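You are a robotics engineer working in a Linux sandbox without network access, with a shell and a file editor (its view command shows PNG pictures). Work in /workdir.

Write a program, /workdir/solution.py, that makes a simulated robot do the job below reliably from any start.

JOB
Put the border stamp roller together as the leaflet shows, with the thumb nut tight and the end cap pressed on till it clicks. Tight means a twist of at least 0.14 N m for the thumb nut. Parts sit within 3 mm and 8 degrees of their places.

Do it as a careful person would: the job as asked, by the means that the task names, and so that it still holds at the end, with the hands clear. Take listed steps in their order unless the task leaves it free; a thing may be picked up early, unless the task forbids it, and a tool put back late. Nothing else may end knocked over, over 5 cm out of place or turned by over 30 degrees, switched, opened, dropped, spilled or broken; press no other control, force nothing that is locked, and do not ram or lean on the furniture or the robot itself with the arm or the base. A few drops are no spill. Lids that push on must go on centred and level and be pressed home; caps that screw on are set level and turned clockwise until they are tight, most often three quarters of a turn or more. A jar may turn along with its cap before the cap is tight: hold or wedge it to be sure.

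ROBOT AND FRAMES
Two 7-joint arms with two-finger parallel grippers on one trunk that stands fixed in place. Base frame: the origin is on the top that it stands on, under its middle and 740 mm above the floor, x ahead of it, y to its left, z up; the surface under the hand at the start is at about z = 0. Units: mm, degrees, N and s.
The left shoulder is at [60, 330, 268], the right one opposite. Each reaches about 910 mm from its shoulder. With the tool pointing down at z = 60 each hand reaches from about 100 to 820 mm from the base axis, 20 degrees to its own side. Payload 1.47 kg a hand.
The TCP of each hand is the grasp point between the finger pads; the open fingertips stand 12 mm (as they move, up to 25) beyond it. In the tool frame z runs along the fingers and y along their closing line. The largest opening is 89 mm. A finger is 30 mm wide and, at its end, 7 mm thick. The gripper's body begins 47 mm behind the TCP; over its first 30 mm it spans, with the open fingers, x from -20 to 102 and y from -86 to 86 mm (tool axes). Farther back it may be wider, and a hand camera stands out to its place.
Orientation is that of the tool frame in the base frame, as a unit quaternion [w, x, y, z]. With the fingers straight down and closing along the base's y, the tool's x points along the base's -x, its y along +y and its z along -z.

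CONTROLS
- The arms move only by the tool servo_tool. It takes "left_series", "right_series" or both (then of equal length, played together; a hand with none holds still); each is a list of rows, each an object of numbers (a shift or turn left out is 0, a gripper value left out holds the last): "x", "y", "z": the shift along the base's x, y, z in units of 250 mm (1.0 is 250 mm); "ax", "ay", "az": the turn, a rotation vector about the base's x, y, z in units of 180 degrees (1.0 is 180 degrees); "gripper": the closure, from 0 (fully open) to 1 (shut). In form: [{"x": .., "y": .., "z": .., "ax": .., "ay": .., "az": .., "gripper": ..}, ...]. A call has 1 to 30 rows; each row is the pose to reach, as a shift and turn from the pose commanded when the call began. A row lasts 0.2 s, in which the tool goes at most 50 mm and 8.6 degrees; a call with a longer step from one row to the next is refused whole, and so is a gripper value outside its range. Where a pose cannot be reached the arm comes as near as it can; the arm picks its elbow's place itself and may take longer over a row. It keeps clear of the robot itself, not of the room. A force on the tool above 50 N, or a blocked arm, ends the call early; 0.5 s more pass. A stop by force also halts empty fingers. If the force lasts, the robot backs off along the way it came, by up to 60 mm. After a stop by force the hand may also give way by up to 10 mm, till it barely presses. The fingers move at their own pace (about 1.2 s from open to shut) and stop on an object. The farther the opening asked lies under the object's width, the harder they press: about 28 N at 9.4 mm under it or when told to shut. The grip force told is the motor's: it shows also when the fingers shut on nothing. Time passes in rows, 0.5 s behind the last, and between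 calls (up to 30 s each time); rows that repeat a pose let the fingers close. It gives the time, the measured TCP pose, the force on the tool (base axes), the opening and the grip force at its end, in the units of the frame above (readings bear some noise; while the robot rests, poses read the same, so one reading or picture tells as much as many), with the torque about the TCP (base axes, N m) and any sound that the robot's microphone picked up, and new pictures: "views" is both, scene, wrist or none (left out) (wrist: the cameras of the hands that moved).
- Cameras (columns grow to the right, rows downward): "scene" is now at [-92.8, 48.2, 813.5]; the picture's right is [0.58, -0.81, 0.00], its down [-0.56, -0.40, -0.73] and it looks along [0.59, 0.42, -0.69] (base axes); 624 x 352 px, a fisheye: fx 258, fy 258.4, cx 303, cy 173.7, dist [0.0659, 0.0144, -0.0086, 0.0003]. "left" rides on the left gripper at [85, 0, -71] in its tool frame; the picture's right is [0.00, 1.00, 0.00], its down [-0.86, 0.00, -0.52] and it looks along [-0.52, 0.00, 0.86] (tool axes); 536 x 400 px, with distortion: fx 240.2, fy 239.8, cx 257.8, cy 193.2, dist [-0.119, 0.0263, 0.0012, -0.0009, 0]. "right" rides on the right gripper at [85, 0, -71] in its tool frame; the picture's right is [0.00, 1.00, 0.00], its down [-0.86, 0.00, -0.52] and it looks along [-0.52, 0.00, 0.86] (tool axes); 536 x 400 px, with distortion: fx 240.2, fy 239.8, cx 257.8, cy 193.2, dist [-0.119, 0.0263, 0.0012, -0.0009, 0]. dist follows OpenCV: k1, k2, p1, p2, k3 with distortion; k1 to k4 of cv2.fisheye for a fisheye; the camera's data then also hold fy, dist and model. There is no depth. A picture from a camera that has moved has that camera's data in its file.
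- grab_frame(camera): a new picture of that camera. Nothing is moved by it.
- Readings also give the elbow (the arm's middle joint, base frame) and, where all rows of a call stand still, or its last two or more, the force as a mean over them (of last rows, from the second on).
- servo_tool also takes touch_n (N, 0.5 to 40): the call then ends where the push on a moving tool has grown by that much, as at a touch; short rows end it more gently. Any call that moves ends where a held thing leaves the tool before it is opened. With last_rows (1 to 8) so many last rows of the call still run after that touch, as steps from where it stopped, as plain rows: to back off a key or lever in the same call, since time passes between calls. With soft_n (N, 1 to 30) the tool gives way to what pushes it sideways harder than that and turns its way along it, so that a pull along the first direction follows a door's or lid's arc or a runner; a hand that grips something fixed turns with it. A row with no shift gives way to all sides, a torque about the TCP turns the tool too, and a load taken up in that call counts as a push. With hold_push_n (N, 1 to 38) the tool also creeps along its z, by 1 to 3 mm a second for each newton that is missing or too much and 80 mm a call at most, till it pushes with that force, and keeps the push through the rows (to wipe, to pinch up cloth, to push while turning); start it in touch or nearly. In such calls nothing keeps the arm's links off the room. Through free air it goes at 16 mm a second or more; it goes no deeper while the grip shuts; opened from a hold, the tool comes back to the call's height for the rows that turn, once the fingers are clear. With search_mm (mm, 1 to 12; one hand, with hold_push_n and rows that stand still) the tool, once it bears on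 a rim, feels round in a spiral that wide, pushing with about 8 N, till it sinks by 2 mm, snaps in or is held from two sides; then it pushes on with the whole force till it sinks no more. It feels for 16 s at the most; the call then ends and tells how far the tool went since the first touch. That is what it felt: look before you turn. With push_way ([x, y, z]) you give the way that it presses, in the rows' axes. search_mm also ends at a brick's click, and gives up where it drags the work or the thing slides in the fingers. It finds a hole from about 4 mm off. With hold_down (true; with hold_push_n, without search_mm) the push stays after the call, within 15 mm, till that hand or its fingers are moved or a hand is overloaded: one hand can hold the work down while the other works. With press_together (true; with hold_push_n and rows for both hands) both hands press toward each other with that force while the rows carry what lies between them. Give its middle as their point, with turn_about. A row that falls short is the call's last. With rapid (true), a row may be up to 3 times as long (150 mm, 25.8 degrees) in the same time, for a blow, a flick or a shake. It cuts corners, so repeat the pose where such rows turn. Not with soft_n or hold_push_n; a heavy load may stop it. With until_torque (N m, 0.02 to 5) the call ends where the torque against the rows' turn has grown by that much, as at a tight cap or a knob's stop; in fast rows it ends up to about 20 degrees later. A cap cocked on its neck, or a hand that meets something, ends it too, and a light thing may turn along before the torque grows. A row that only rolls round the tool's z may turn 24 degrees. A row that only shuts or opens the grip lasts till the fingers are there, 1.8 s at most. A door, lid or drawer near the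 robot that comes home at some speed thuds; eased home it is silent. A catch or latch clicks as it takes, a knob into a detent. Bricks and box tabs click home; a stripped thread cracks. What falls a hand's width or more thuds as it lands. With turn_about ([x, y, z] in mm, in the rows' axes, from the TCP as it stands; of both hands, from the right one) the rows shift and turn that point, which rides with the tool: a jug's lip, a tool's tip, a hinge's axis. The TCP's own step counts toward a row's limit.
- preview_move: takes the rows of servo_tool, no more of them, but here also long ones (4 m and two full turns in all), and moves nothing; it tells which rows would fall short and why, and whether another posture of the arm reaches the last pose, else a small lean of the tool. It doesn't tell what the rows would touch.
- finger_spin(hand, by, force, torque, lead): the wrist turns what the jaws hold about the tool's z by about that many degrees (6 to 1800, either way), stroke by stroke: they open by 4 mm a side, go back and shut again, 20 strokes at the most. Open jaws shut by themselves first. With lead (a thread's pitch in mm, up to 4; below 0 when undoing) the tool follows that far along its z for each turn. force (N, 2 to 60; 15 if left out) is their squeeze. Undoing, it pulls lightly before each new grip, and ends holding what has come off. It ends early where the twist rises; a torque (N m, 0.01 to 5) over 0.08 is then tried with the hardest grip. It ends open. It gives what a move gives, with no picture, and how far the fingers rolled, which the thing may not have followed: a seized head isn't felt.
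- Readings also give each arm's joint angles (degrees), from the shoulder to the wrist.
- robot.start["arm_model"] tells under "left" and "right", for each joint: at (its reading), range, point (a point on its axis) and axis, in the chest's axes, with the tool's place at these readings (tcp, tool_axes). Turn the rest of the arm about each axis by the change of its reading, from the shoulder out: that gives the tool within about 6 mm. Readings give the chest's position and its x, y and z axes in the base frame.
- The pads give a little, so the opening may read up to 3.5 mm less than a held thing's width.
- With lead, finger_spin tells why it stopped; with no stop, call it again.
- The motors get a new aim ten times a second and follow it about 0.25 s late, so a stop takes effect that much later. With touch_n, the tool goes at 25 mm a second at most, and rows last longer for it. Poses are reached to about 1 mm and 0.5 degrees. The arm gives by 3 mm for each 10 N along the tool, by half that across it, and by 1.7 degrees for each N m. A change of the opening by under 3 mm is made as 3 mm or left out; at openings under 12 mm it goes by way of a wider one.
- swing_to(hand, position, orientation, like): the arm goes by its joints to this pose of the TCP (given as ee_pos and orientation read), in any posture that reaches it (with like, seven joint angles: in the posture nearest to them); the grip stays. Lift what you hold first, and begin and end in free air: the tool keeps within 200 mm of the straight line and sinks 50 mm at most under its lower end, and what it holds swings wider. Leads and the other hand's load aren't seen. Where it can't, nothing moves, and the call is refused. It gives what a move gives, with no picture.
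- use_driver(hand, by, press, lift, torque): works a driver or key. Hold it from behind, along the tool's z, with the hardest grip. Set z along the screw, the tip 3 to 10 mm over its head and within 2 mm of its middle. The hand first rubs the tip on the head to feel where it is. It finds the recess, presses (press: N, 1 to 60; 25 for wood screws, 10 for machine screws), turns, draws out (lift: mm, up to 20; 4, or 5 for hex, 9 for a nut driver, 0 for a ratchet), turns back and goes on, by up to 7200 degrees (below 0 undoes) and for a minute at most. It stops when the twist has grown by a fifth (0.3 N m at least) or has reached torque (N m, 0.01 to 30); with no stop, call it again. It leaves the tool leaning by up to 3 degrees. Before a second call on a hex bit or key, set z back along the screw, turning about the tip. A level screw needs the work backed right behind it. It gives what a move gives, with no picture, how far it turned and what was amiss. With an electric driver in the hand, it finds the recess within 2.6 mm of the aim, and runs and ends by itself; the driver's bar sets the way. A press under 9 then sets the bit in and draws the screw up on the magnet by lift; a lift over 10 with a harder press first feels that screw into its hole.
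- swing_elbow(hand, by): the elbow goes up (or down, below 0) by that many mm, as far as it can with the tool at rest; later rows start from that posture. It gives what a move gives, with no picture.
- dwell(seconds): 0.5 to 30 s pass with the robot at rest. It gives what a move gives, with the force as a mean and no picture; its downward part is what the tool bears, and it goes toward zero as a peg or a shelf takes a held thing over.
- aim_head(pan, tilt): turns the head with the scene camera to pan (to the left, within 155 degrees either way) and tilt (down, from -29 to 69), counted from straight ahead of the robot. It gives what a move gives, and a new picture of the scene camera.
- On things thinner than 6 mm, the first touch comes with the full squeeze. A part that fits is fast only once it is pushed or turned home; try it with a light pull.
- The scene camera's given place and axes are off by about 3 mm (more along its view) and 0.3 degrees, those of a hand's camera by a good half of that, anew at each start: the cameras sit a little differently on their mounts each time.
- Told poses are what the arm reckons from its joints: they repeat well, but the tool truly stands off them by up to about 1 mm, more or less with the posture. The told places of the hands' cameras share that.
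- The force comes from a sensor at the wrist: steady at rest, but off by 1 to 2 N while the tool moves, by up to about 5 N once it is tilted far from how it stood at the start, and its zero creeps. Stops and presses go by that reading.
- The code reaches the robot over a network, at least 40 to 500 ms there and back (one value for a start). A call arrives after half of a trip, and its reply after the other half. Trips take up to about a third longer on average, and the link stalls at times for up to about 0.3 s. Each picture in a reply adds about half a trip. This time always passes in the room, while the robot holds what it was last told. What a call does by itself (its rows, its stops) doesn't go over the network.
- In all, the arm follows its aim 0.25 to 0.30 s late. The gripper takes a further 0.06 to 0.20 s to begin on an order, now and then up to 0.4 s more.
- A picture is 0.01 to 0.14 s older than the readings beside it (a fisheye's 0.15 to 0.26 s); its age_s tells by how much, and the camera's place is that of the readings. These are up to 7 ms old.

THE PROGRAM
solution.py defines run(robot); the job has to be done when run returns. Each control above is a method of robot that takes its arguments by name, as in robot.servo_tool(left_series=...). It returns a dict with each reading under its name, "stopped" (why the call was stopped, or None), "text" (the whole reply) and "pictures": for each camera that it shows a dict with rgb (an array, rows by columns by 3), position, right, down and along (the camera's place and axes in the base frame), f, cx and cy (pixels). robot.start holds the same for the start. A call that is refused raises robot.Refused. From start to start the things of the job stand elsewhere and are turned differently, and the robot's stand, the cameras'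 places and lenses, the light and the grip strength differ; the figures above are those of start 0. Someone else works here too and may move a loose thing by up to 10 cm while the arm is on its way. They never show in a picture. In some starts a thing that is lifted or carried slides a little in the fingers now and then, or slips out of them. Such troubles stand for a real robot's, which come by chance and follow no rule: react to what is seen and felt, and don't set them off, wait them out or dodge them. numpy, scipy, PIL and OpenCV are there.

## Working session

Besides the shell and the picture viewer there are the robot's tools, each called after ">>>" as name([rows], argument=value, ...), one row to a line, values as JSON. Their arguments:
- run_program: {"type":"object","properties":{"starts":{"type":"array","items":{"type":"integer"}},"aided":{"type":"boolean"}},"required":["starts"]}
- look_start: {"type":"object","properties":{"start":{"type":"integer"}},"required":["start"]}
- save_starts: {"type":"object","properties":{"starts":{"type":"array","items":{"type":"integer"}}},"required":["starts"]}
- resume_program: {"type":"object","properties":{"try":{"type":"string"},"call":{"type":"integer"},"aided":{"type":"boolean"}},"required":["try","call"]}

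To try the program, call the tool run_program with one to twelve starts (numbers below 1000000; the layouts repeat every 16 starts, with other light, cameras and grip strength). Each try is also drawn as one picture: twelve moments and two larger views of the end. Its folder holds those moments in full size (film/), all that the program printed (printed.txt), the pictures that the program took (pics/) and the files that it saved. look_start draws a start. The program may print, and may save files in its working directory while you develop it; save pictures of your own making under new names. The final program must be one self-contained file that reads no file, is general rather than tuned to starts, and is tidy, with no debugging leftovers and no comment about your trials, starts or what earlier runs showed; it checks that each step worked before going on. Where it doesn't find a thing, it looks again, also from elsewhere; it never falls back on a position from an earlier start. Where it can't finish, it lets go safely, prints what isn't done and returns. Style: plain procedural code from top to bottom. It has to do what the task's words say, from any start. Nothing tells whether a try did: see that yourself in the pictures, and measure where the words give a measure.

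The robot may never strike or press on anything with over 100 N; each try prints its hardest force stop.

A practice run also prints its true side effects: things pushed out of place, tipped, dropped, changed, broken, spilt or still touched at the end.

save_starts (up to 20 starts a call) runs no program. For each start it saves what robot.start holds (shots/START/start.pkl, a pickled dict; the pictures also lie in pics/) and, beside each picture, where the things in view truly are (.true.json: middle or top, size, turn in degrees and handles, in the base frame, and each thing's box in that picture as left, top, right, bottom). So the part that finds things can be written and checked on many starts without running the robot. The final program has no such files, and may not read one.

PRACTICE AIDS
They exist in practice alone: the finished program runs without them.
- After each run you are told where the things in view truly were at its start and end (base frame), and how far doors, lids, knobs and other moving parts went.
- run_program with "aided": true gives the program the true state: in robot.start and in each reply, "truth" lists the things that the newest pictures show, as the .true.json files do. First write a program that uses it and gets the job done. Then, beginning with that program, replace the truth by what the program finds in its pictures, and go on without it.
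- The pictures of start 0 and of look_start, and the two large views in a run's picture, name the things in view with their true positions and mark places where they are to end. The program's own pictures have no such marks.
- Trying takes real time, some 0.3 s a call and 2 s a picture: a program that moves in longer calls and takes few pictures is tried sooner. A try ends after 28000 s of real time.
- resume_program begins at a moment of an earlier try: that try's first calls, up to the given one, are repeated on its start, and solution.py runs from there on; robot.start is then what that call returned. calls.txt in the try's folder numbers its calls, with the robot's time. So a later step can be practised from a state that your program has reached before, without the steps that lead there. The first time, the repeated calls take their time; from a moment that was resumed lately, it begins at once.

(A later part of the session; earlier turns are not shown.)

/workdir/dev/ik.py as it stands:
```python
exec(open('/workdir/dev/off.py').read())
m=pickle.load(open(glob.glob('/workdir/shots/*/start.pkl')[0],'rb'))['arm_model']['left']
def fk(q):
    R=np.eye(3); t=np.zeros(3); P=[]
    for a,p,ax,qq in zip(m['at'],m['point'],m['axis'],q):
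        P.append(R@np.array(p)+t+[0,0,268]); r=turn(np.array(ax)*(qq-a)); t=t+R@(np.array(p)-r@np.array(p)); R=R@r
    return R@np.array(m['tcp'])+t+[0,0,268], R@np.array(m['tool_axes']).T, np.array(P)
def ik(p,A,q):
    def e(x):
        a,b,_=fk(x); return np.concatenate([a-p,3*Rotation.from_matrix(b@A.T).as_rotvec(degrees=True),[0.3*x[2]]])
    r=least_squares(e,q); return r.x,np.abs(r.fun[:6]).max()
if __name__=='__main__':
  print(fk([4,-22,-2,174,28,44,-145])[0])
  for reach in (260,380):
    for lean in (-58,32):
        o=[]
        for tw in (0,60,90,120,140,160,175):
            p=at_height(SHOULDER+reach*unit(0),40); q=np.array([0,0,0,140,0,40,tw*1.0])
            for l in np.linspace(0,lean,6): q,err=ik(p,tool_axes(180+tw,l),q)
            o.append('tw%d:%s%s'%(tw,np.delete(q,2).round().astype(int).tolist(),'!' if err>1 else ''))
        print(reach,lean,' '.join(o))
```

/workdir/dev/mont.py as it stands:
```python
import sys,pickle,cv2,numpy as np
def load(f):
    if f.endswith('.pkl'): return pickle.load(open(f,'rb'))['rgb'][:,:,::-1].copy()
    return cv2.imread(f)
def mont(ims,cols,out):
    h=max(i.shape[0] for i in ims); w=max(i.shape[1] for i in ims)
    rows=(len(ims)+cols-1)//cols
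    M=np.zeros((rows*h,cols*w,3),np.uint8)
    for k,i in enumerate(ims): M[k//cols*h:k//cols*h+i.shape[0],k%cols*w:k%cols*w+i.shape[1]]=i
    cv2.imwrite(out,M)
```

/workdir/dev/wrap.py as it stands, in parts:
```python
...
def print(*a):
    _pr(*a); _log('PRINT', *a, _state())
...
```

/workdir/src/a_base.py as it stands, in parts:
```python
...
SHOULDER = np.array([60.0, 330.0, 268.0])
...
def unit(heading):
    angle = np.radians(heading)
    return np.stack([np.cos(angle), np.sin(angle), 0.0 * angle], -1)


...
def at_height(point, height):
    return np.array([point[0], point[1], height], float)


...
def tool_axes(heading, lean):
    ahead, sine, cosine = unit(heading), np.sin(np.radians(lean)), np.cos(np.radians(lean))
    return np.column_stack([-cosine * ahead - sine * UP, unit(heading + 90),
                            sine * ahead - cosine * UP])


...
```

```bash
cd /workdir/dev && cat > el.py <<'E'
__name__='x'
exec(open('ik.py').read())
s=pickle.load(open(glob.glob('/workdir/shots/*/start.pkl')[0],'rb'))
print(fk(s['left_joint angles'])[2][3], s['left_elbow'])
for q in ([66,-54,-46,168,-41,64,-98],[67,-56,-46,168,-42,65,-96],[68,-59,-34,151,-29,84,-102],[74,-55,-24,154,-19,80,-77],[73,-47,-30,169,-25,56,-74],[65,-48,-39,168,-33,58,-85],[-29,73,66,142,-27,16,-79]):
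    print(q, fk(q)[2][3].round())
# distribution in all harness logs
import collections
for f in sorted(glob.glob('/workdir/runs/0[2-4]*/log.txt')):
    E=[]
    for l in open(f):
        mm=re.search(r'\[(-?\d+(?:, -?\d+){6})\]',l)
        if mm and 'swing_to' not in l: E.append(fk(eval(mm.group(1)))[2][3])
    if len(E)>20:
        E=np.array(E); print(f.split('/')[-2], int(f.split('start')[1].split('/')[0])%16, 'maxy %.0f minx %.0f minz %.0f'%(E[:,1].max(),E[:,0].min(),E[:,2].min()))
E
python3 el.py | head -80; ls /workdir/shots | wc -l
```

```text
[ 60.35 242.86 552.69] [59.9, 243.0, 553.0]
[66, -54, -46, 168, -41, 64, -98] [  7. 542. 470.]
[67, -56, -46, 168, -42, 65, -96] [  8. 550. 462.]
[68, -59, -34, 151, -29, 84, -102] [  1. 553. 456.]
[74, -55, -24, 154, -19, 80, -77] [ 22. 540. 475.]
[73, -47, -30, 169, -25, 56, -74] [ 31. 513. 501.]
[65, -48, -39, 168, -33, 58, -85] [  9. 517. 494.]
[-29, 73, 66, 142, -27, 16, -79] [334. 427. 333.]
024_start3 3 maxy 440 minx -90 minz 263
024_start72 8 maxy 347 minx -30 minz 407
024_start73 9 maxy 406 minx -120 minz 417
024_start74 10 maxy 323 minx -110 minz 382
024_start77 13 maxy 408 minx -7 minz 521
025_start75 11 maxy 485 minx 77 minz 420
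025_start78 14 maxy 441 minx -159 minz 467
025_start80 0 maxy 413 minx -121 minz 490
025_start81 1 maxy 354 minx -23 minz 405
025_start82 2 maxy 394 minx -42 minz 426
025_start83 3 maxy 439 minx -62 minz 485
025_start85 5 maxy 416 minx -77 minz 504
025_start86 6 maxy 344 minx -128 minz 334
025_start89 9 maxy 347 minx -156 minz 400
025_start90 10 maxy 377 minx -40 minz 464
025_start93 13 maxy 475 minx -156 minz 472
025_start95 15 maxy 387 minx -58 minz 399
037_start2010 10 maxy 331 minx 14 minz 562
039_start2003 3 maxy 428 minx -138 minz 485
040_start100 4 maxy 553 minx -131 minz 442
040_start101 5 maxy 436 minx 13 minz 508
040_start102 6 maxy 325 minx 17 minz 405
040_start103 7 maxy 438 minx -97 minz 471
040_start104 8 maxy 426 minx -91 minz 479
040_start105 9 maxy 523 minx -45 minz 406
040_start106 10 maxy 463 minx -82 minz 467
040_start107 11 maxy 465 minx -113 minz 426
040_start108 12 maxy 598 minx -163 minz 391
040_start109 13 maxy 543 minx -118 minz 457
040_start110 14 maxy 501 minx -153 minz 430
040_start111 15 maxy 445 minx -211 minz 369
32
```

```bash
cd /workdir/dev && python3 - <<'E'
import glob,cv2,numpy as np
from mont import mont
ims={}
for r in sorted(glob.glob('/workdir/runs/040_*')+glob.glob('/workdir/runs/026_*')+glob.glob('/workdir/runs/010_*')+glob.glob('/workdir/runs/009_*')):
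    n=int(r.split('start')[1])%16
    f=sorted(glob.glob(r+'/film/*'))
    if f:
        im=cv2.resize(cv2.imread(f[1]),(400,226),interpolation=cv2.INTER_AREA); cv2.putText(im,str(n),(5,20),0,0.7,(0,0,255),2); ims[n]=im
mont([ims[k] for k in sorted(ims)],4,'/tmp/m.png')
E
```

```text
(no output)
```

View /tmp/m.png

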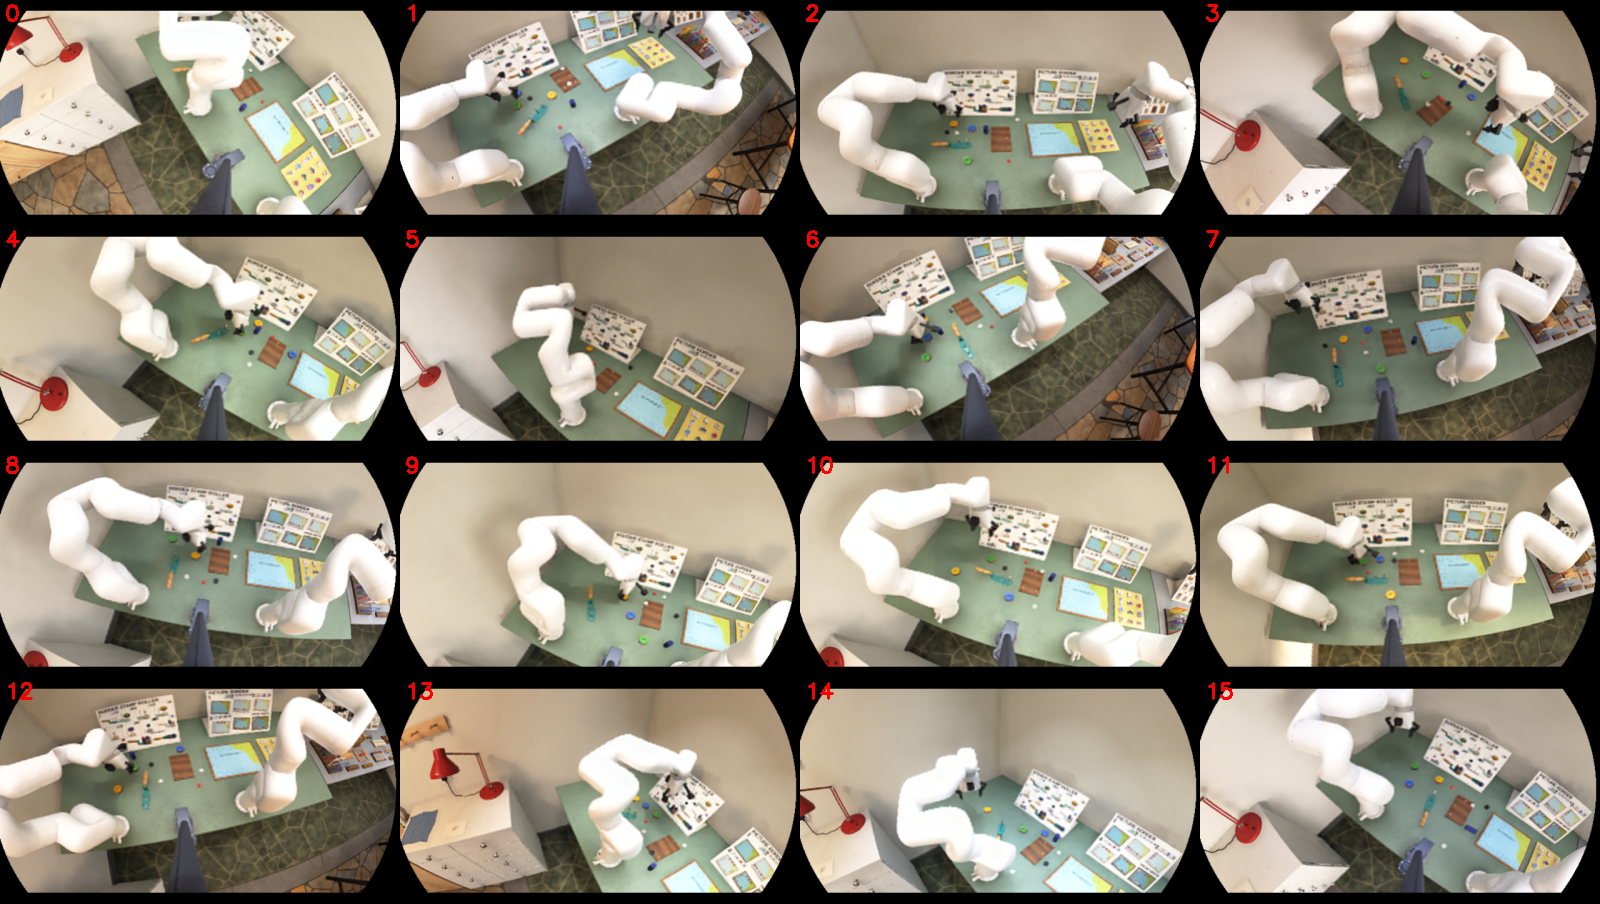

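```bash
cd /workdir/dev && cat > el2.py <<'E'
__name__='x'
exec(open('ik.py').read())
L=pickle.load(open('lay.pkl','rb'))
for n in sorted(L): print(n,[(t['name'][:9],[round(c) for c in t['centre'][:2]],round(t['yaw'])) for t in L[n] if t['name'].split()[0] not in ('green','yellow','blue','spacer','thumb','ink','end','roller')])
for r in (200,235,260,300,350):
  for z in (20,122,240):
    q,e=ik(at_height(SHOULDER+r*unit(0),z),tool_axes(180,0),np.array([0,0,0,140,0,40,0.]))
    print(r,z,q.round(),(fk(q)[2][3]-SHOULDER).round())
for f in sorted(glob.glob('/workdir/shots/*/start.pkl'),key=lambda f:int(f.split('/')[-2]))[:16]:
    s=pickle.load(open(f,'rb')); print(f.split('/')[-2],s['left_ee_pos'],s['left_elbow'])
E
python3 el2.py | cut -c1-230; grep -l swing_elbow /workdir/runs/*/calls.txt | head -3
```

```text
0 [('leaflet', [602, 581], -89), ('peg board', [347, 300], -90), ('project b', [337, 0], -90), ('leaflet', [631, -120], -90)]
1 [('project b', [337, -450], -90), ('peg board', [416, -156], -85), ('leaflet', [631, 30], -90)]
2 [('project b', [337, -350], -90), ('leaflet', [623, 66], -92), ('peg board', [347, -50], -90), ('leaflet', [631, -470], -90)]
3 [('project b', [337, -350], -90), ('leaflet', [633, 111], -90), ('peg board', [256, 60], -101), ('leaflet', [631, -470], -90)]
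4 [('project b', [337, -450], -90), ('leaflet', [631, 30], -90), ('peg board', [347, -150], -90)]
5 [('peg board', [347, 350], -90), ('leaflet', [632, 536], -90), ('project b', [337, 50], -90), ('leaflet', [631, -70], -90)]
6 [('project b', [337, -450], -90), ('peg board', [368, -169], -89), ('leaflet', [631, 30], -90)]
7 [('project b', [287, -400], -90), ('leaflet', [578, 99], -90), ('leaflet', [581, -520], -90), ('peg board', [297, -100], -90)]
8 [('project b', [337, -350], -90), ('leaflet', [606, 99], -93), ('peg board', [347, -50], -90), ('leaflet', [631, -470], -90)]
9 [('peg board', [344, -115], -86), ('project b', [337, -450], -90), ('leaflet', [624, 19], -88)]
10 [('project b', [337, -350], -90), ('leaflet', [631, 130], -90), ('peg board', [359, -37], -90), ('leaflet', [631, -470], -90)]
11 [('project b', [287, -400], -90), ('leaflet', [581, -520], -90), ('leaflet', [581, 80], -90), ('peg board', [297, -100], -90)]
12 [('project b', [337, -350], -90), ('leaflet', [631, 130], -90), ('peg board', [347, -50], -90), ('leaflet', [631, -470], -90)]
13 [('leaflet', [629, 452], -91), ('peg board', [347, 250], -90), ('project b', [337, -50], -90), ('leaflet', [631, -170], -90)]
14 [('leaflet', [625, 417], -90), ('peg board', [347, 250], -90), ('project b', [337, -50], -90), ('leaflet', [631, -170], -90)]
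15 [('project b', [337, -350], -90), ('leaflet', [631, 130], -90), ('peg board', [348, -35], -86), ('leaflet', [631, -470], -90)]
200 20 [ -0. -25.  -0. 183.  -0.  22.   0.] [-75.  -0. 288.]
200 122 [ -0. -55.   0. 176.  -0.  59.  -0.] [-209.   -0.  212.]
200 240 [  0. -60.  -0. 158.  -0.  81.   0.] [-226.    0.  194.]
235 20 [ -0. -15.  -0. 176.  -0.  19.   0.] [-27.  -0. 296.]
235 122 [ -0. -42.   0. 170.  -0.  52.   0.] [-158.   -0.  253.]
235 240 [  0. -50.   0. 154.  -0.  76.   0.] [-192.   -0.  228.]
260 20 [ -0. -10.  -0. 171.  -0.  19.   0.] [ -0.  -0. 298.]
260 122 [ -0. -35.   0. 166.  -0.  48.   0.] [-123.   -0.  271.]
260 240 [  0. -44.   0. 151.  -0.  73.   0.] [-166.   -0.  247.]
300 20 [ -0.  -3.   0. 164.  -0.  20.   0.] [ 36.  -0. 296.]
300 122 [  0. -24.   0. 159.  -0.  45.   0.] [-73.  -0. 289.]
300 240 [  0. -35.  -0. 146.  -0.  69.   0.] [-123.   -0.  271.]
350 20 [  0.   4.   0. 154.  -0.  22.   0.] [ 75.  -0. 288.]
350 122 [  0. -13.  -0. 150.  -0.  43.   0.] [-17.  -0. 297.]
350 240 [  0. -24.   0. 138.  -0.  66.   0.] [-70.  -0. 289.]
0 [68.4, 730.3, 269.1] [59.9, 307.0, 565.1]
1 [386.6, 59.7, 315.9] [55.0, 329.8, 566.0]
2 [336.7, 200.0, 345.7] [-8.0, 442.9, 535.1]
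3 [451.8, 413.4, 291.9] [59.9, 243.0, 553.0]
4 [418.6, 197.2, 314.5] [29.9, 371.9, 560.9]
5 [68.6, 730.0, 269.2] [58.2, 306.0, 565.1]
6 [382.7, 82.6, 315.1] [47.1, 347.1, 565.1]
7 [449.9, 297.2, 271.0] [61.9, 477.1, 527.1]
8 [386.6, 254.6, 282.8] [-13.9, 401.9, 546.9]
9 [381.2, 89.1, 308.3] [40.1, 346.0, 565.0]
10 [355.5, 163.6, 323.4] [28.1, 436.0, 543.9]
11 [441.5, 263.7, 262.2] [68.9, 472.0, 529.1]
12 [428.4, 319.8, 258.2] [43.9, 506.9, 507.0]
13 [350.2, 536.8, 343.5] [29.0, 259.1, 555.0]
14 [186.6, 710.0, 322.8] [49.1, 305.9, 564.9]
15 [357.4, 159.3, 354.6] [31.0, 426.9, 547.9]
/workdir/runs/013_start1/calls.txt
/workdir/runs/013_start15/calls.txt
/workdir/runs/013_start3/calls.txt
```

```bash
cd /workdir && grep -n "TEST DROP of the end cap" runs/040_start101/log.txt | cut -c1-100; awk '/TEST DROP of the end cap/{f=1} f' runs/040_start101/log.txt | head -40 | cut -c1-330; echo; awk '/TEST DROP of the end cap/{f=1} f' runs/040_start109/log.txt | grep -v "touch-glide\|feel_for" | head -30 | cut -c1-330
```

```text
191: 500.3 #425 PRINT Setback: TEST DROP of the end cap. ([279.7 640.8 118.8] -122.77 0.00) F[0.6 0.
 500.3 #425 PRINT Setback: TEST DROP of the end cap. ([279.7 640.8 118.8] -122.77 0.00) F[0.6 0.3 -0.1] Tz0.00 w31.6 J[-56, -7, 1, 145, 0, 43, 2]
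 505.8 #433   BRIGHT 91 220.00
 505.8 #434   BRIGHT 92 212.00
 505.8 #434   fit_frame (V92 ([256.7 606.1 0.0] R<x57.3 t0@0>))  -> (([256.7 606.4 0.0] R<x57.1 t0@0>) 0.66)  T[305, 682, 40] y-123 t0ax[256.5 607.4] 
 505.8 #434 recover ()  -> None   
 505.8 #434 === MOUNT (end cap 41.50 73.00 69.00)
 507.2 #437   BRIGHT 93 199.00
 507.2 #437   fit_frame (V93 ([256.7 606.4 0.0] R<x57.1 t0@0>))  -> (([256.5 606.1 0.0] R<x57.2 t0@0>) 0.70)  T[305, 682, 40] y-123 t0ax[256.5 607.4] 
 507.2 #437 is_mounted ((end cap 41.50 73.00 69.00))  -> False  T[306, 597, 9] y123 t90 
 510.1 #443 fit_part ((V94 V95) end cap [307.2 596.3 7.6])  -> (([306.5 595.9 9.0] R<x72.6 t90@-147>) 0.96)  T[306, 597, 9] y123 t90 
 510.1 #443 plan_grip (end cap ([306.5 595.9 9.0] R<x72.6 t90@-147>) V94)  -> {cost=87.92 position=[319.4 604.3 30.8] heading=-146.99 lean=22 put_lean=22.00 room=12 plain=False}   
 518.5 #450 touch-glide [319.4 604.3 30.8] False  ([318.7 604.6 31.0] -146.95 22.03) F[0.9 -0.6 -0.1] Tz-0.06 w30.4 J[-49, 18, 5, 128, -7, 56, -6]
 519.9 #451 close_on (end cap 18.00 ([306.5 595.9 9.0] R<x72.6 t90@-147>) arr 22.00)  -> None ([318.8 604.6 31.0] -146.96 21.98) F[0.8 -0.4 0.4] Tz-0.06 w17.2 J[-49, 18, 5, 128, -7, 56, -6]  
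 519.9 #452   first_reachable (((2.20 [340.0 580.0 31.0] -146.96 22.00) (2.36 [355.0 610.0 31.0] -146.96 22.00) (2.49 [355.0 595.0 31.0] -146.96 22.00) (2.58 [355.0 625.0 31.0] -146.96 22.00) (2.95 [355.0 580.0 31.0] -146.96 22.00) (3.03 [340.0 565.0 31.0] -146.96 22.00) (3.32 [370.0 610.0 31.0] -146.96 22.00) (3.43 [370.0 595.0
 525.3 #455   touch-glide [340.0 580.0 30.5] False under -0.2 ([340.0 579.9 30.8] -146.60 21.83) F[1.4 -1.0 0.7] Tz-0.07 w16.8 J[-46, 18, 6, 128, -5, 56, -3]
 528.0 #457 put_down ()  -> None ([339.6 579.7 91.5] -147.09 21.91) F[0.9 -0.7 0.2] Tz-0.07 w32.0 J[-46, 11, 6, 126, -4, 65, -5]  
 535.0 #464 fit_part ((V97 V98) end cap [326.7 573.6 7.6])  -> (([326.1 573.3 9.0] R<x-58.7 t90@-149>) 0.99)  T[326, 574, 9] y121 t90 
 535.0 #464 plan_grip (end cap ([326.1 573.3 9.0] R<x-58.7 t90@-149>) V97)  -> {cost=68.35 position=[326.1 573.3 27.0] heading=-148.69 lean=0 put_lean=0.00 room=12 plain=False}   
 541.3 #470 touch-glide [326.1 573.3 27.0] False  ([326.4 573.4 27.1] -148.68 0.00) F[0.2 0.0 0.2] Tz-0.01 w29.6 J[-48, 5, 6, 152, -1, 24, -10]
 542.7 #471 close_on (end cap 18.00 ([326.1 573.3 9.0] R<x-58.7 t90@-149>) arr 0.00)  -> None ([326.5 573.4 27.1] -148.68 0.00) F[0.2 0.2 0.3] Tz0.00 w17.2 J[-48, 5, 6, 152, -1, 24, -10]  
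 542.7 #472   first_reachable (((0.55 [325.0 565.0 27.1] -148.68 0.00) (0.93 [340.0 580.0 27.1] -148.68 0.00) (1.07 [340.0 565.0 27.1] -148.68 0.00) (1.54 [325.0 550.0 27.1] -148.68 0.00) (1.58 [340.0 595.0 27.1] -148.68 0.00) (73.37 [310.0 550.0 27.1] -148.68 0.00) (1.83 [340.0 550.0 27.1] -148.68 0.00) (1.86 [355.0 580.0 27.1]
 546.1 #475   touch-glide [325.0 565.0 26.6] False under -0.3 ([326.0 565.9 26.8] -148.68 0.00) F[-0.2 -0.4 2.2] Tz0.00 w17.2 J[-48, 4, 6, 153, -1, 24, -10]
 548.8 #477 put_down ()  -> None ([324.9 565.2 86.6] -148.68 -0.11) F[0.6 0.2 0.0] Tz-0.01 w32.5 J[-47, -7, 6, 152, 1, 36, -11]  
 553.8 #484 fit_part ((V100 V101) end cap [325.7 565.2 8.2])  -> (([324.9 564.7 9.0] R<x-57.8 t90@-148>) 0.99)  T[325, 566, 9] y122 t90 
 553.8 #484 plan_grip (end cap ([324.9 564.7 9.0] R<x-57.8 t90@-148>) V100)  -> {cost=68.32 position=[324.9 564.7 27.0] heading=-147.85 lean=0 put_lean=0.00 room=12 plain=False}   
 562.6 #493 touch-glide [324.9 564.7 27.0] False  ([324.5 564.3 27.3] -147.84 -0.22) F[0.6 0.0 0.2] Tz0.00 w30.4 J[-48, 3, 6, 153, -1, 23, -9]
 564.1 #494 close_on (end cap 18.00 ([324.9 564.7 9.0] R<x-57.8 t90@-148>) arr 0.00)  -> None ([324.5 564.3 27.4] -147.95 -0.22) F[0.5 0.1 0.3] Tz0.00 w17.2 J[-48, 3, 6, 153, -1, 23, -9]  
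 564.1 #495   first_reachable (((0.05 [325.0 565.0 27.4] -147.95 0.00) (0.95 [325.0 550.0 27.4] -147.95 0.00) (1.01 [340.0 565.0 27.4] -147.95 0.00) (71.49 [310.0 550.0 27.4] -147.95 0.00) (1.33 [340.0 580.0 27.4] -147.95 0.00) (1.43 [340.0 550.0 27.4] -147.95 0.00) (46.86 [325.0 580.0 27.4] -147.95 0.00) (1.95 [325.0 535.0 27.4
 567.4 #498   touch-glide [325.0 565.0 26.9] False under -0.1 ([325.3 565.0 27.3] -147.95 0.25) F[-0.5 -1.1 4.6] Tz0.00 w17.2 J[-48, 4, 6, 153, -1, 24, -9]
 570.5 #500 put_down ()  -> None ([325.0 565.0 86.8] -147.95 -0.11) F[0.6 -0.2 -0.3] Tz0.00 w32.5 J[-47, -8, 6, 152, 1, 36, -10]  
 575.1 #507 fit_part ((V103 V104) end cap [326.7 565.5 8.2])  -> (([326.0 565.0 9.0] R<x72.1 t90@-148>) 0.98)  T[326, 566, 9] y122 t90 
 575.1 #507 plan_grip (end cap ([326.0 565.0 9.0] R<x72.1 t90@-148>) V103)  -> {cost=68.31 position=[326.0 565.0 27.0] heading=-147.53 lean=0 put_lean=0.00 room=12 plain=False}   
 581.7 #513 touch-glide [326.0 565.0 27.0] False  ([326.5 565.1 27.0] -147.95 -0.25) F[0.1 -0.3 0.4] Tz0.01 w29.6 J[-46, 4, 4, 153, 0, 23, -9]
 582.9 #514 close_on (end cap 18.00 ([326.0 565.0 9.0] R<x72.1 t90@-148>) arr 0.00)  -> None ([326.6 565.2 27.1] -147.95 0.25) F[0.4 0.2 0.3] Tz0.00 w17.2 J[-46, 4, 4, 152, 0, 24, -9]  
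 582.9 #515   first_reachable (((0.10 [325.0 565.0 27.1] -147.95 0.00) (0.87 [340.0 565.0 27.1] -147.95 0.00) (1.00 [325.0 550.0 27.1] -147.95 0.00) (1.21 [340.0 580.0 27.1] -147.95 0.00) (72.79 [310.0 550.0 27.1] -147.95 0.00) (1.38 [340.0 550.0 27.1] -147.95 0.00) (1.85 [355.0 565.0 27.1] -147.95 0.00) (1.98 [355.0 580.0 27.1]
 586.3 #518   touch-glide [325.0 565.0 26.6] False under -0.2 ([324.9 565.2 26.9] -147.95 0.28) F[-0.9 -0.6 1.4] Tz-0.01 w17.2 J[-46, 4, 4, 153, 0, 24, -9]
 589.0 #520 put_down ()  -> None ([325.1 565.3 86.6] -147.95 -0.22) F[0.2 0.0 0.3] Tz-0.01 w32.5 J[-45, -7, 4, 152, 1, 36, -10]  
 593.6 #527 fit_part ((V106 V107) end cap [325.5 565.0 8.3])  -> (([324.9 564.6 9.0] R<x72.5 t90@-147>) 0.99)  T[325, 565, 9] y122 t90 
 593.6 #527 plan_grip (end cap ([324.9 564.6 9.0] R<x72.5 t90@-147>) V106)  -> {cost=68.32 position=[324.9 564.6 27.0] heading=-147.11 lean=0 put_lean=0.00 room=12 plain=False}   
 599.9 #533 touch-glide [324.9 564.6 27.0] False  ([325.1 564.5 27.4] -146.90 0.12) F[0.0 0.2 -0.3] Tz0.00 w30.4 J[-47, 4, 6, 153, -2, 24, -7]

 490.3 #405 PRINT Setback: TEST DROP of the end cap. ([277.9 567.7 126.6] -227.39 -0.09) F[0.4 -0.6 -0.1] Tz0.01 w31.8 J[-14, -23, -34, 154, -18, 47, -81]
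 495.8 #413   fit_frame (V80 ([322.6 519.5 0.0] R<x132.8 t0@0>))  -> (([322.6 519.7 0.0] R<x132.8 t0@0>) 0.94)  T[261, 585, 40] y-47 t0ax[321.7 519.9] 
 495.8 #413 recover ()  -> None   
 495.8 #413 === MOUNT (end cap 41.50 73.00 69.00)
 497.0 #416   fit_frame (V81 ([322.6 519.7 0.0] R<x132.8 t0@0>))  -> (([322.5 519.6 0.0] R<x132.8 t0@0>) 0.94)  T[261, 585, 40] y-47 t0ax[321.7 519.9] 
 497.0 #416 is_mounted ((end cap 41.50 73.00 69.00))  -> False  T[420, 461, 9] y167 t131 
 516.5 #440 survey ()  -> None   
 521.7 #446 fit_part ((V90 V91) end cap [420.2 458.7 8.5])  -> (([421.3 460.3 9.0] R<x-41.3 t90@49>) 0.87)  T[420, 461, 9] y167 t131 
 521.7 #446 plan_grip (end cap ([421.3 460.3 9.0] R<x-41.3 t90@49>) V90)  -> {cost=50.72 position=[427.4 467.3 31.1] heading=-131.33 lean=32 put_lean=-58.00 room=12 plain=False}   
 526.5 #450 PRINT Setback: the end cap is no longer where it was. ([427.6 467.1 53.7] -131.52 32.17) F[-0.6 -0.1 -0.3] Tz0.03 w30.0 J[-65, 31, 42, 116, -7, 70, 30]
 535.6 #458   fit_frame (V94 ([322.5 519.6 0.0] R<x132.8 t0@0>))  -> (([322.6 519.6 0.0] R<x132.8 t0@0>) 0.94)  T[261, 585, 40] y-47 t0ax[321.7 519.9] 
 535.6 #458 recover ()  -> None   
 535.6 #458 === MOUNT (end cap 41.50 73.00 69.00)
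 536.9 #461   fit_frame (V95 ([322.6 519.6 0.0] R<x132.8 t0@0>))  -> (([322.5 519.8 0.0] R<x132.8 t0@0>) 0.93)  T[261, 585, 40] y-47 t0ax[321.7 519.9] 
 536.9 #461 is_mounted ((end cap 41.50 73.00 69.00))  -> False  T[420, 461, 9] y167 t131 
 540.8 #467 fit_part ((V96 V97) end cap [419.8 459.1 10.2])  -> (([418.9 458.1 12.6] R<x-14.1 t54@-138>) 0.96)  T[420, 461, 9] y167 t131 
 540.8 #467 plan_grip (end cap ([418.9 458.1 12.6] R<x-14.1 t54@-138>) V96)  -> {cost=32.76 position=[411.5 451.4 32.0] heading=42.08 lean=0 put_lean=-54.04 room=12 plain=False}   
 551.2 #474 close_on (end cap 18.00 ([418.9 458.1 12.6] R<x-14.1 t54@-138>) arr -54.04)  -> None ([411.5 450.9 32.4] 42.31 0.11) F[0.5 -0.6 0.3] Tz0.02 w18.1 J[-36, 5, 16, 150, -3, 25, -154]  
 551.2 #475   first_reachable (((194.18 [415.0 445.0 29.0] 42.31 -54.04) (193.25 [415.0 460.0 29.0] 42.31 -54.04) (75.41 [400.0 445.0 29.0] 42.31 -54.04) (83.56 [400.0 460.0 29.0] 42.31 -54.04) (272.55 [430.0 445.0 29.0] 42.31 -54.04) (225.44 [430.0 460.0 29.0] 42.31 -54.04) (187.19 [415.0 430.0 29.0] 42.31 -54.04) (68.24 [400.0
 558.8 #480 put_down ()  -> None ([415.1 444.2 94.1] 57.15 -53.94) F[-0.5 -0.2 -0.3] Tz0.05 w31.8 J[-50, 34, 21, 105, 13, 92, -155]  
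 564.9 #487 fit_part ((V99 V100) end cap [409.4 435.1 12.1])  -> (([409.2 434.9 13.4] R<x0.1 t0@0>) 0.97)  T[408, 435, 9] y-168 t180 
 564.9 #487 plan_grip (end cap ([409.2 434.9 13.4] R<x0.1 t0@0>) V99)  -> {cost=0.00 position=[409.2 434.9 31.4] heading=67.32 lean=0 put_lean=0.00 room=12 plain=True}   
 573.5 #495 close_on (end cap 18.00 ([409.2 434.9 13.4] R<x0.1 t0@0>) arr 0.00)  -> None ([408.7 434.3 31.6] 67.32 0.06) F[0.6 -0.7 0.2] Tz0.00 w17.8 J[-43, 5, 25, 151, -5, 25, -126]  
 577.5 #498 fit_frame (V102 ([322.5 519.8 0.0] R<x132.8 t0@0>))  -> (([322.5 519.7 0.0] R<x132.8 t0@0>) 0.90)  T[261, 585, 40] y-47 t0ax[321.7 519.9] 
 577.5 #498 slide_in_hand (V102)  -> 0.90   
 581.2 #504 fit_frame (V103 ([322.5 519.7 0.0] R<x132.8 t0@0>))  -> (([322.4 519.9 0.0] R<x132.8 t0@0>) 0.97)  T[261, 585, 40] y-47 t0ax[321.7 519.9] 
 610.6 #517 fit_frame (V104 ([322.5 519.7 0.0] R<x132.8 t0@0>))  -> (([322.7 519.7 0.0] R<x132.8 t0@0>) 0.94)  T[261, 585, 40] y-47 t0ax[321.7 519.9] 
 610.6 #517 slide_in_hand (V104)  -> 0.00   
 615.2 #524 fit_frame (V105 ([322.7 519.7 0.0] R<x132.8 t0@0>))  -> (([322.7 519.8 0.0] R<x132.9 t0@0>) 0.99)  T[261, 585, 40] y-47 t0ax[321.7 519.9] 
 643.8 #534 PRINT Setback: the end cap did not go onto its axle. ([297.2 549.1 120.3] -227.18 0.05) F[0.3 -0.5 -0.4] Tz0.01 w17.8 J[-57, -19, 14, 155, 7, 44, -95]
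```

```bash
cd /workdir && grep -h -B1 -A1 "swing_elbow" runs/013_start*/log.txt | cut -c1-300 | head -40; grep -n -B6 -A6 swing_elbow runs/013_start1/solution.py | head -40
```

```text
  75.7 #54 put_down (-57.63)  -> None ([430.7 -19.7 98.0] 71.23 -57.18) F[0.5 0.4 -0.1] Tz-0.04 w36.0 J[-47, 71, 74, 129, -20, 29, -79]  
  80.9 #59 ! swing_elbow ['left hand out of reach, approached as far as the arm can: row 1'] [-1, 17, 40, 118, -14, 49, -72]
  84.0 #61 fit_part ((V22 V23) spacer [423.0 -37.8 8.5])  -> (([423.2 -37.5 5.0] R<x0.0 t0@0>) 0.87)  T[423, -37, 5] y70 t0 T[362, -160, 15] y19 t0 
--
 108.6 #84 plan_grip (thumb nut ([394.0 69.0 8.5] R<x0.0 t0@0>) V33)  -> {cost=0.00 position=[394.0 69.0 29.8] heading=-219.15 lean=0 put_lean=0.00 room=12 plain=True}   
 111.7 #87 ! swing_elbow ['left hand out of reach, approached as far as the arm can: row 1'] [11, -8, 59, 141, 10, 44, -7]
 114.5 #89 fit_part ((V35 V36) ink roller [229.1 -112.6 40.3])  -> (([228.9 -113.2 31.0] R<x0.0 t0@0>) 0.99)  T[230, -113, 31] y74 t0 
 114.5 #89 plan_grip (ink roller ([228.9 -113.2 31.0] R<x0.0 t0@0>) V35)  -> {cost=0.01 position=[228.9 -113.2 57.8] heading=-249.06 lean=0 put_lean=0.00 room=12 plain=True}   
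 114.5 #90 ! swing_elbow ['left hand out of reach, approached as far as the arm can: row 1'] [26, 11, 45, 126, -11, 46, 8]
 121.0 #94 fit_part ((V37 V38) end cap [149.8 4.8 8.5])  -> (([150.0 4.7 9.0] R<x0.0 t0@0>) 0.99)  T[151, 5, 9] y114 t0 
--
  51.3 #32 plan_grip (green wheel ([437.0 338.4 7.0] R<x0.0 t0@0>) V14)  -> {cost=0.00 position=[437.0 338.4 24.3] heading=-122.77 lean=0 put_lean=0.00 room=12 plain=True}   
  56.1 #35 ! swing_elbow ['left hand out of reach, approached as far as the arm can: row 1'] [-61, -14, 144, 122, 11, 48, 133]
  60.3 #37 fit_part ((V16 V17) spacer [119.5 -78.2 11.0])  -> (([117.8 -78.8 4.4] R<x0.4 t15@16>) 0.85)  T[120, -79, 5] y-72 t0 T[411, -76, 15] y32 t0 
  60.3 #37 plan_grip (spacer ([117.8 -78.8 4.4] R<x0.4 t15@16>) V16)  -> {cost=27.49 position=[122.7 -77.4 29.5] heading=-163.62 lean=12 put_lean=-2.90 room=12 plain=False}   
  60.3 #38 ! swing_elbow ['left hand out of reach, approached as far as the arm can: row 1'] [-61, -5, 138, 131, 5, 45, 131]
  71.8 #45 touch-glide [122.7 -77.4 29.5] False  ([122.0 -77.3 29.6] -163.60 11.47) F[-0.2 0.3 0.4] Tz0.01 w34.0 J[-71, -14, 150, 140, 36, 32, 65]
--
  81.7 #51 put_down (-2.90)  -> None ([158.6 -109.8 90.0] -163.31 -2.46) F[0.0 0.1 0.3] Tz-0.01 w36.0 J[-59, -12, 137, 131, 9, 41, 89]  
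  86.5 #56 ! swing_elbow ['left hand out of reach, approached as far as the arm can: row 1'] [-60, -13, 142, 122, 11, 48, 82]
  89.4 #58 fit_part ((V19 V20) spacer [160.2 -109.1 9.0])  -> (([158.7 -108.5 4.3] R<x3.3 t18@-19>) 0.83)  T[161, -110, 5] y-72 t0 T[411, -76, 15] y32 t0 
  89.4 #58 plan_grip (spacer ([158.7 -108.5 4.3] R<x3.3 t18@-19>) V19)  -> {cost=28.12 position=[167.4 -111.4 29.5] heading=161.37 lean=12 put_lean=-6.07 room=12 plain=False}   
  89.4 #59 ! swing_elbow ['left hand out of reach, approached as far as the arm can: row 1'] [-60, -7, 137, 130, 7, 46, 78]
  93.8 #62 ! swing_elbow ['left hand out of reach, approached as far as the arm can: row 1'] [-85, 10, 118, 141, -13, 44, 89]
  97.4 #64 fit_part ((V21 V22) yellow wheel [444.1 167.8 14.5])  -> (([443.3 166.7 7.0] R<x0.0 t0@0>) 0.89)  T[444, 167, 7] y-93 t0 
  97.4 #64 plan_grip (yellow wheel ([443.3 166.7 7.0] R<x0.0 t0@0>) V21)  -> {cost=0.01 position=[443.3 166.7 24.3] heading=-133.48 lean=0 put_lean=0.00 room=12 plain=True}   
  97.4 #65 ! swing_elbow ['left hand out of reach, approached as far as the arm can: row 1'] [-83, 6, 106, 138, -7, 44, 75]
 102.2 #68 ! swing_elbow ['left hand out of reach, approached as far as the arm can: row 1'] [-86, -21, 140, 114, 17, 52, 71]
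 106.0 #70 fit_part ((V23 V24) spacer [412.2 -75.1 21.6])  -> (([410.9 -75.9 17.1] R<x2.8 t12@-174>) 0.73)  T[161, -110, 5] y-72 t0 T[411, -76, 15] y32 t0 
 106.0 #70 plan_grip (spacer ([410.9 -75.9 17.1] R<x2.8 t12@-174>) V23)  -> {cost=27.03 position=[405.7 -76.4 39.5] heading=-174.05 lean=-12 put_lean=-0.30 room=12 plain=False}   
 106.0 #71 ! swing_elbow ['left hand out of reach, approached as far as the arm can: row 1'] [-106, -21, 153, 111, 12, 51, 67]
 118.7 #79 touch-glide [405.7 -76.4 39.5] False  ([405.7 -76.5 40.2] -173.73 -12.09) F[-0.1 0.1 0.2] Tz-0.01 w34.4 J[-100, -28, 151, 120, 5, 29, 58]
--
 128.7 #85 put_down (-0.30)  -> None ([385.6 85.4 92.8] -159.50 -0.75) F[-0.1 0.1 0.3] Tz-0.01 w35.6 J[-100, -1, 138, 141, 0, 38, 57]  
 132.8 #90 ! swing_elbow ['left hand out of reach, approached as far as the arm can: row 1'] [-99, 8, 146, 143, -6, 44, 82]
 135.8 #92 fit_part ((V26 V27) spacer [385.5 85.1 10.5])  -> (([385.0 84.9 5.0] R<x0.0 t0@0>) 0.85)  T[161, -110, 5] y-72 t0 T[386, 85, 5] y43 t0 
 135.8 #92 plan_grip (spacer ([385.0 84.9 5.0] R<x0.0 t0@0>) V26)  -> {cost=0.00 position=[385.0 84.9 27.0] heading=-149.26 lean=0 put_lean=0.00 room=12 plain=True}   
 135.8 #93 ! swing_elbow ['left hand out of reach, approached as far as the arm can: row 1'] [-101, 4, 138, 139, -4, 44, 71]
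 139.5 #96 ! swing_elbow ['left hand out of reach, approached as far as the arm can: row 1'] [-141, 43, 167, 170, -11, 52, 87]
 142.6 #98 fit_part ((V28 V29) blue wheel [310.3 282.1 14.1])  -> (([309.4 281.1 7.0] R<x0.0 t0@0>) 0.98)  T[310, 281, 7] y166 t0 
688-    return points
689-
690-
691-def travel(position, heading, lean=0.0, opening=None, lowest=0.0):
692-    """Go up, across and down to a hand pose, or to as near above it as the map allows."""
693-    if abs(job['reading']['left_joint angles'][2]) > 55 and hand()[0][2] > 100:
694:        job['reading'] = job['robot'].swing_elbow(hand='left', by=60)
695-    origin, old_heading, old_lean = hand()
696-    share = np.linspace(0, 1, 120)
697-    points = kept_off(origin + share[:, None] * (position - origin), (origin, position))
698-    sweep = np.unwrap(bearing(points - SHOULDER), period=360)
699-    headings = old_heading + sweep - sweep[0] + share * (twist_of(position, heading) - present_twist())
700-    path = np.column_stack([points, headings, old_lean + share * (lean - old_lean)])
```

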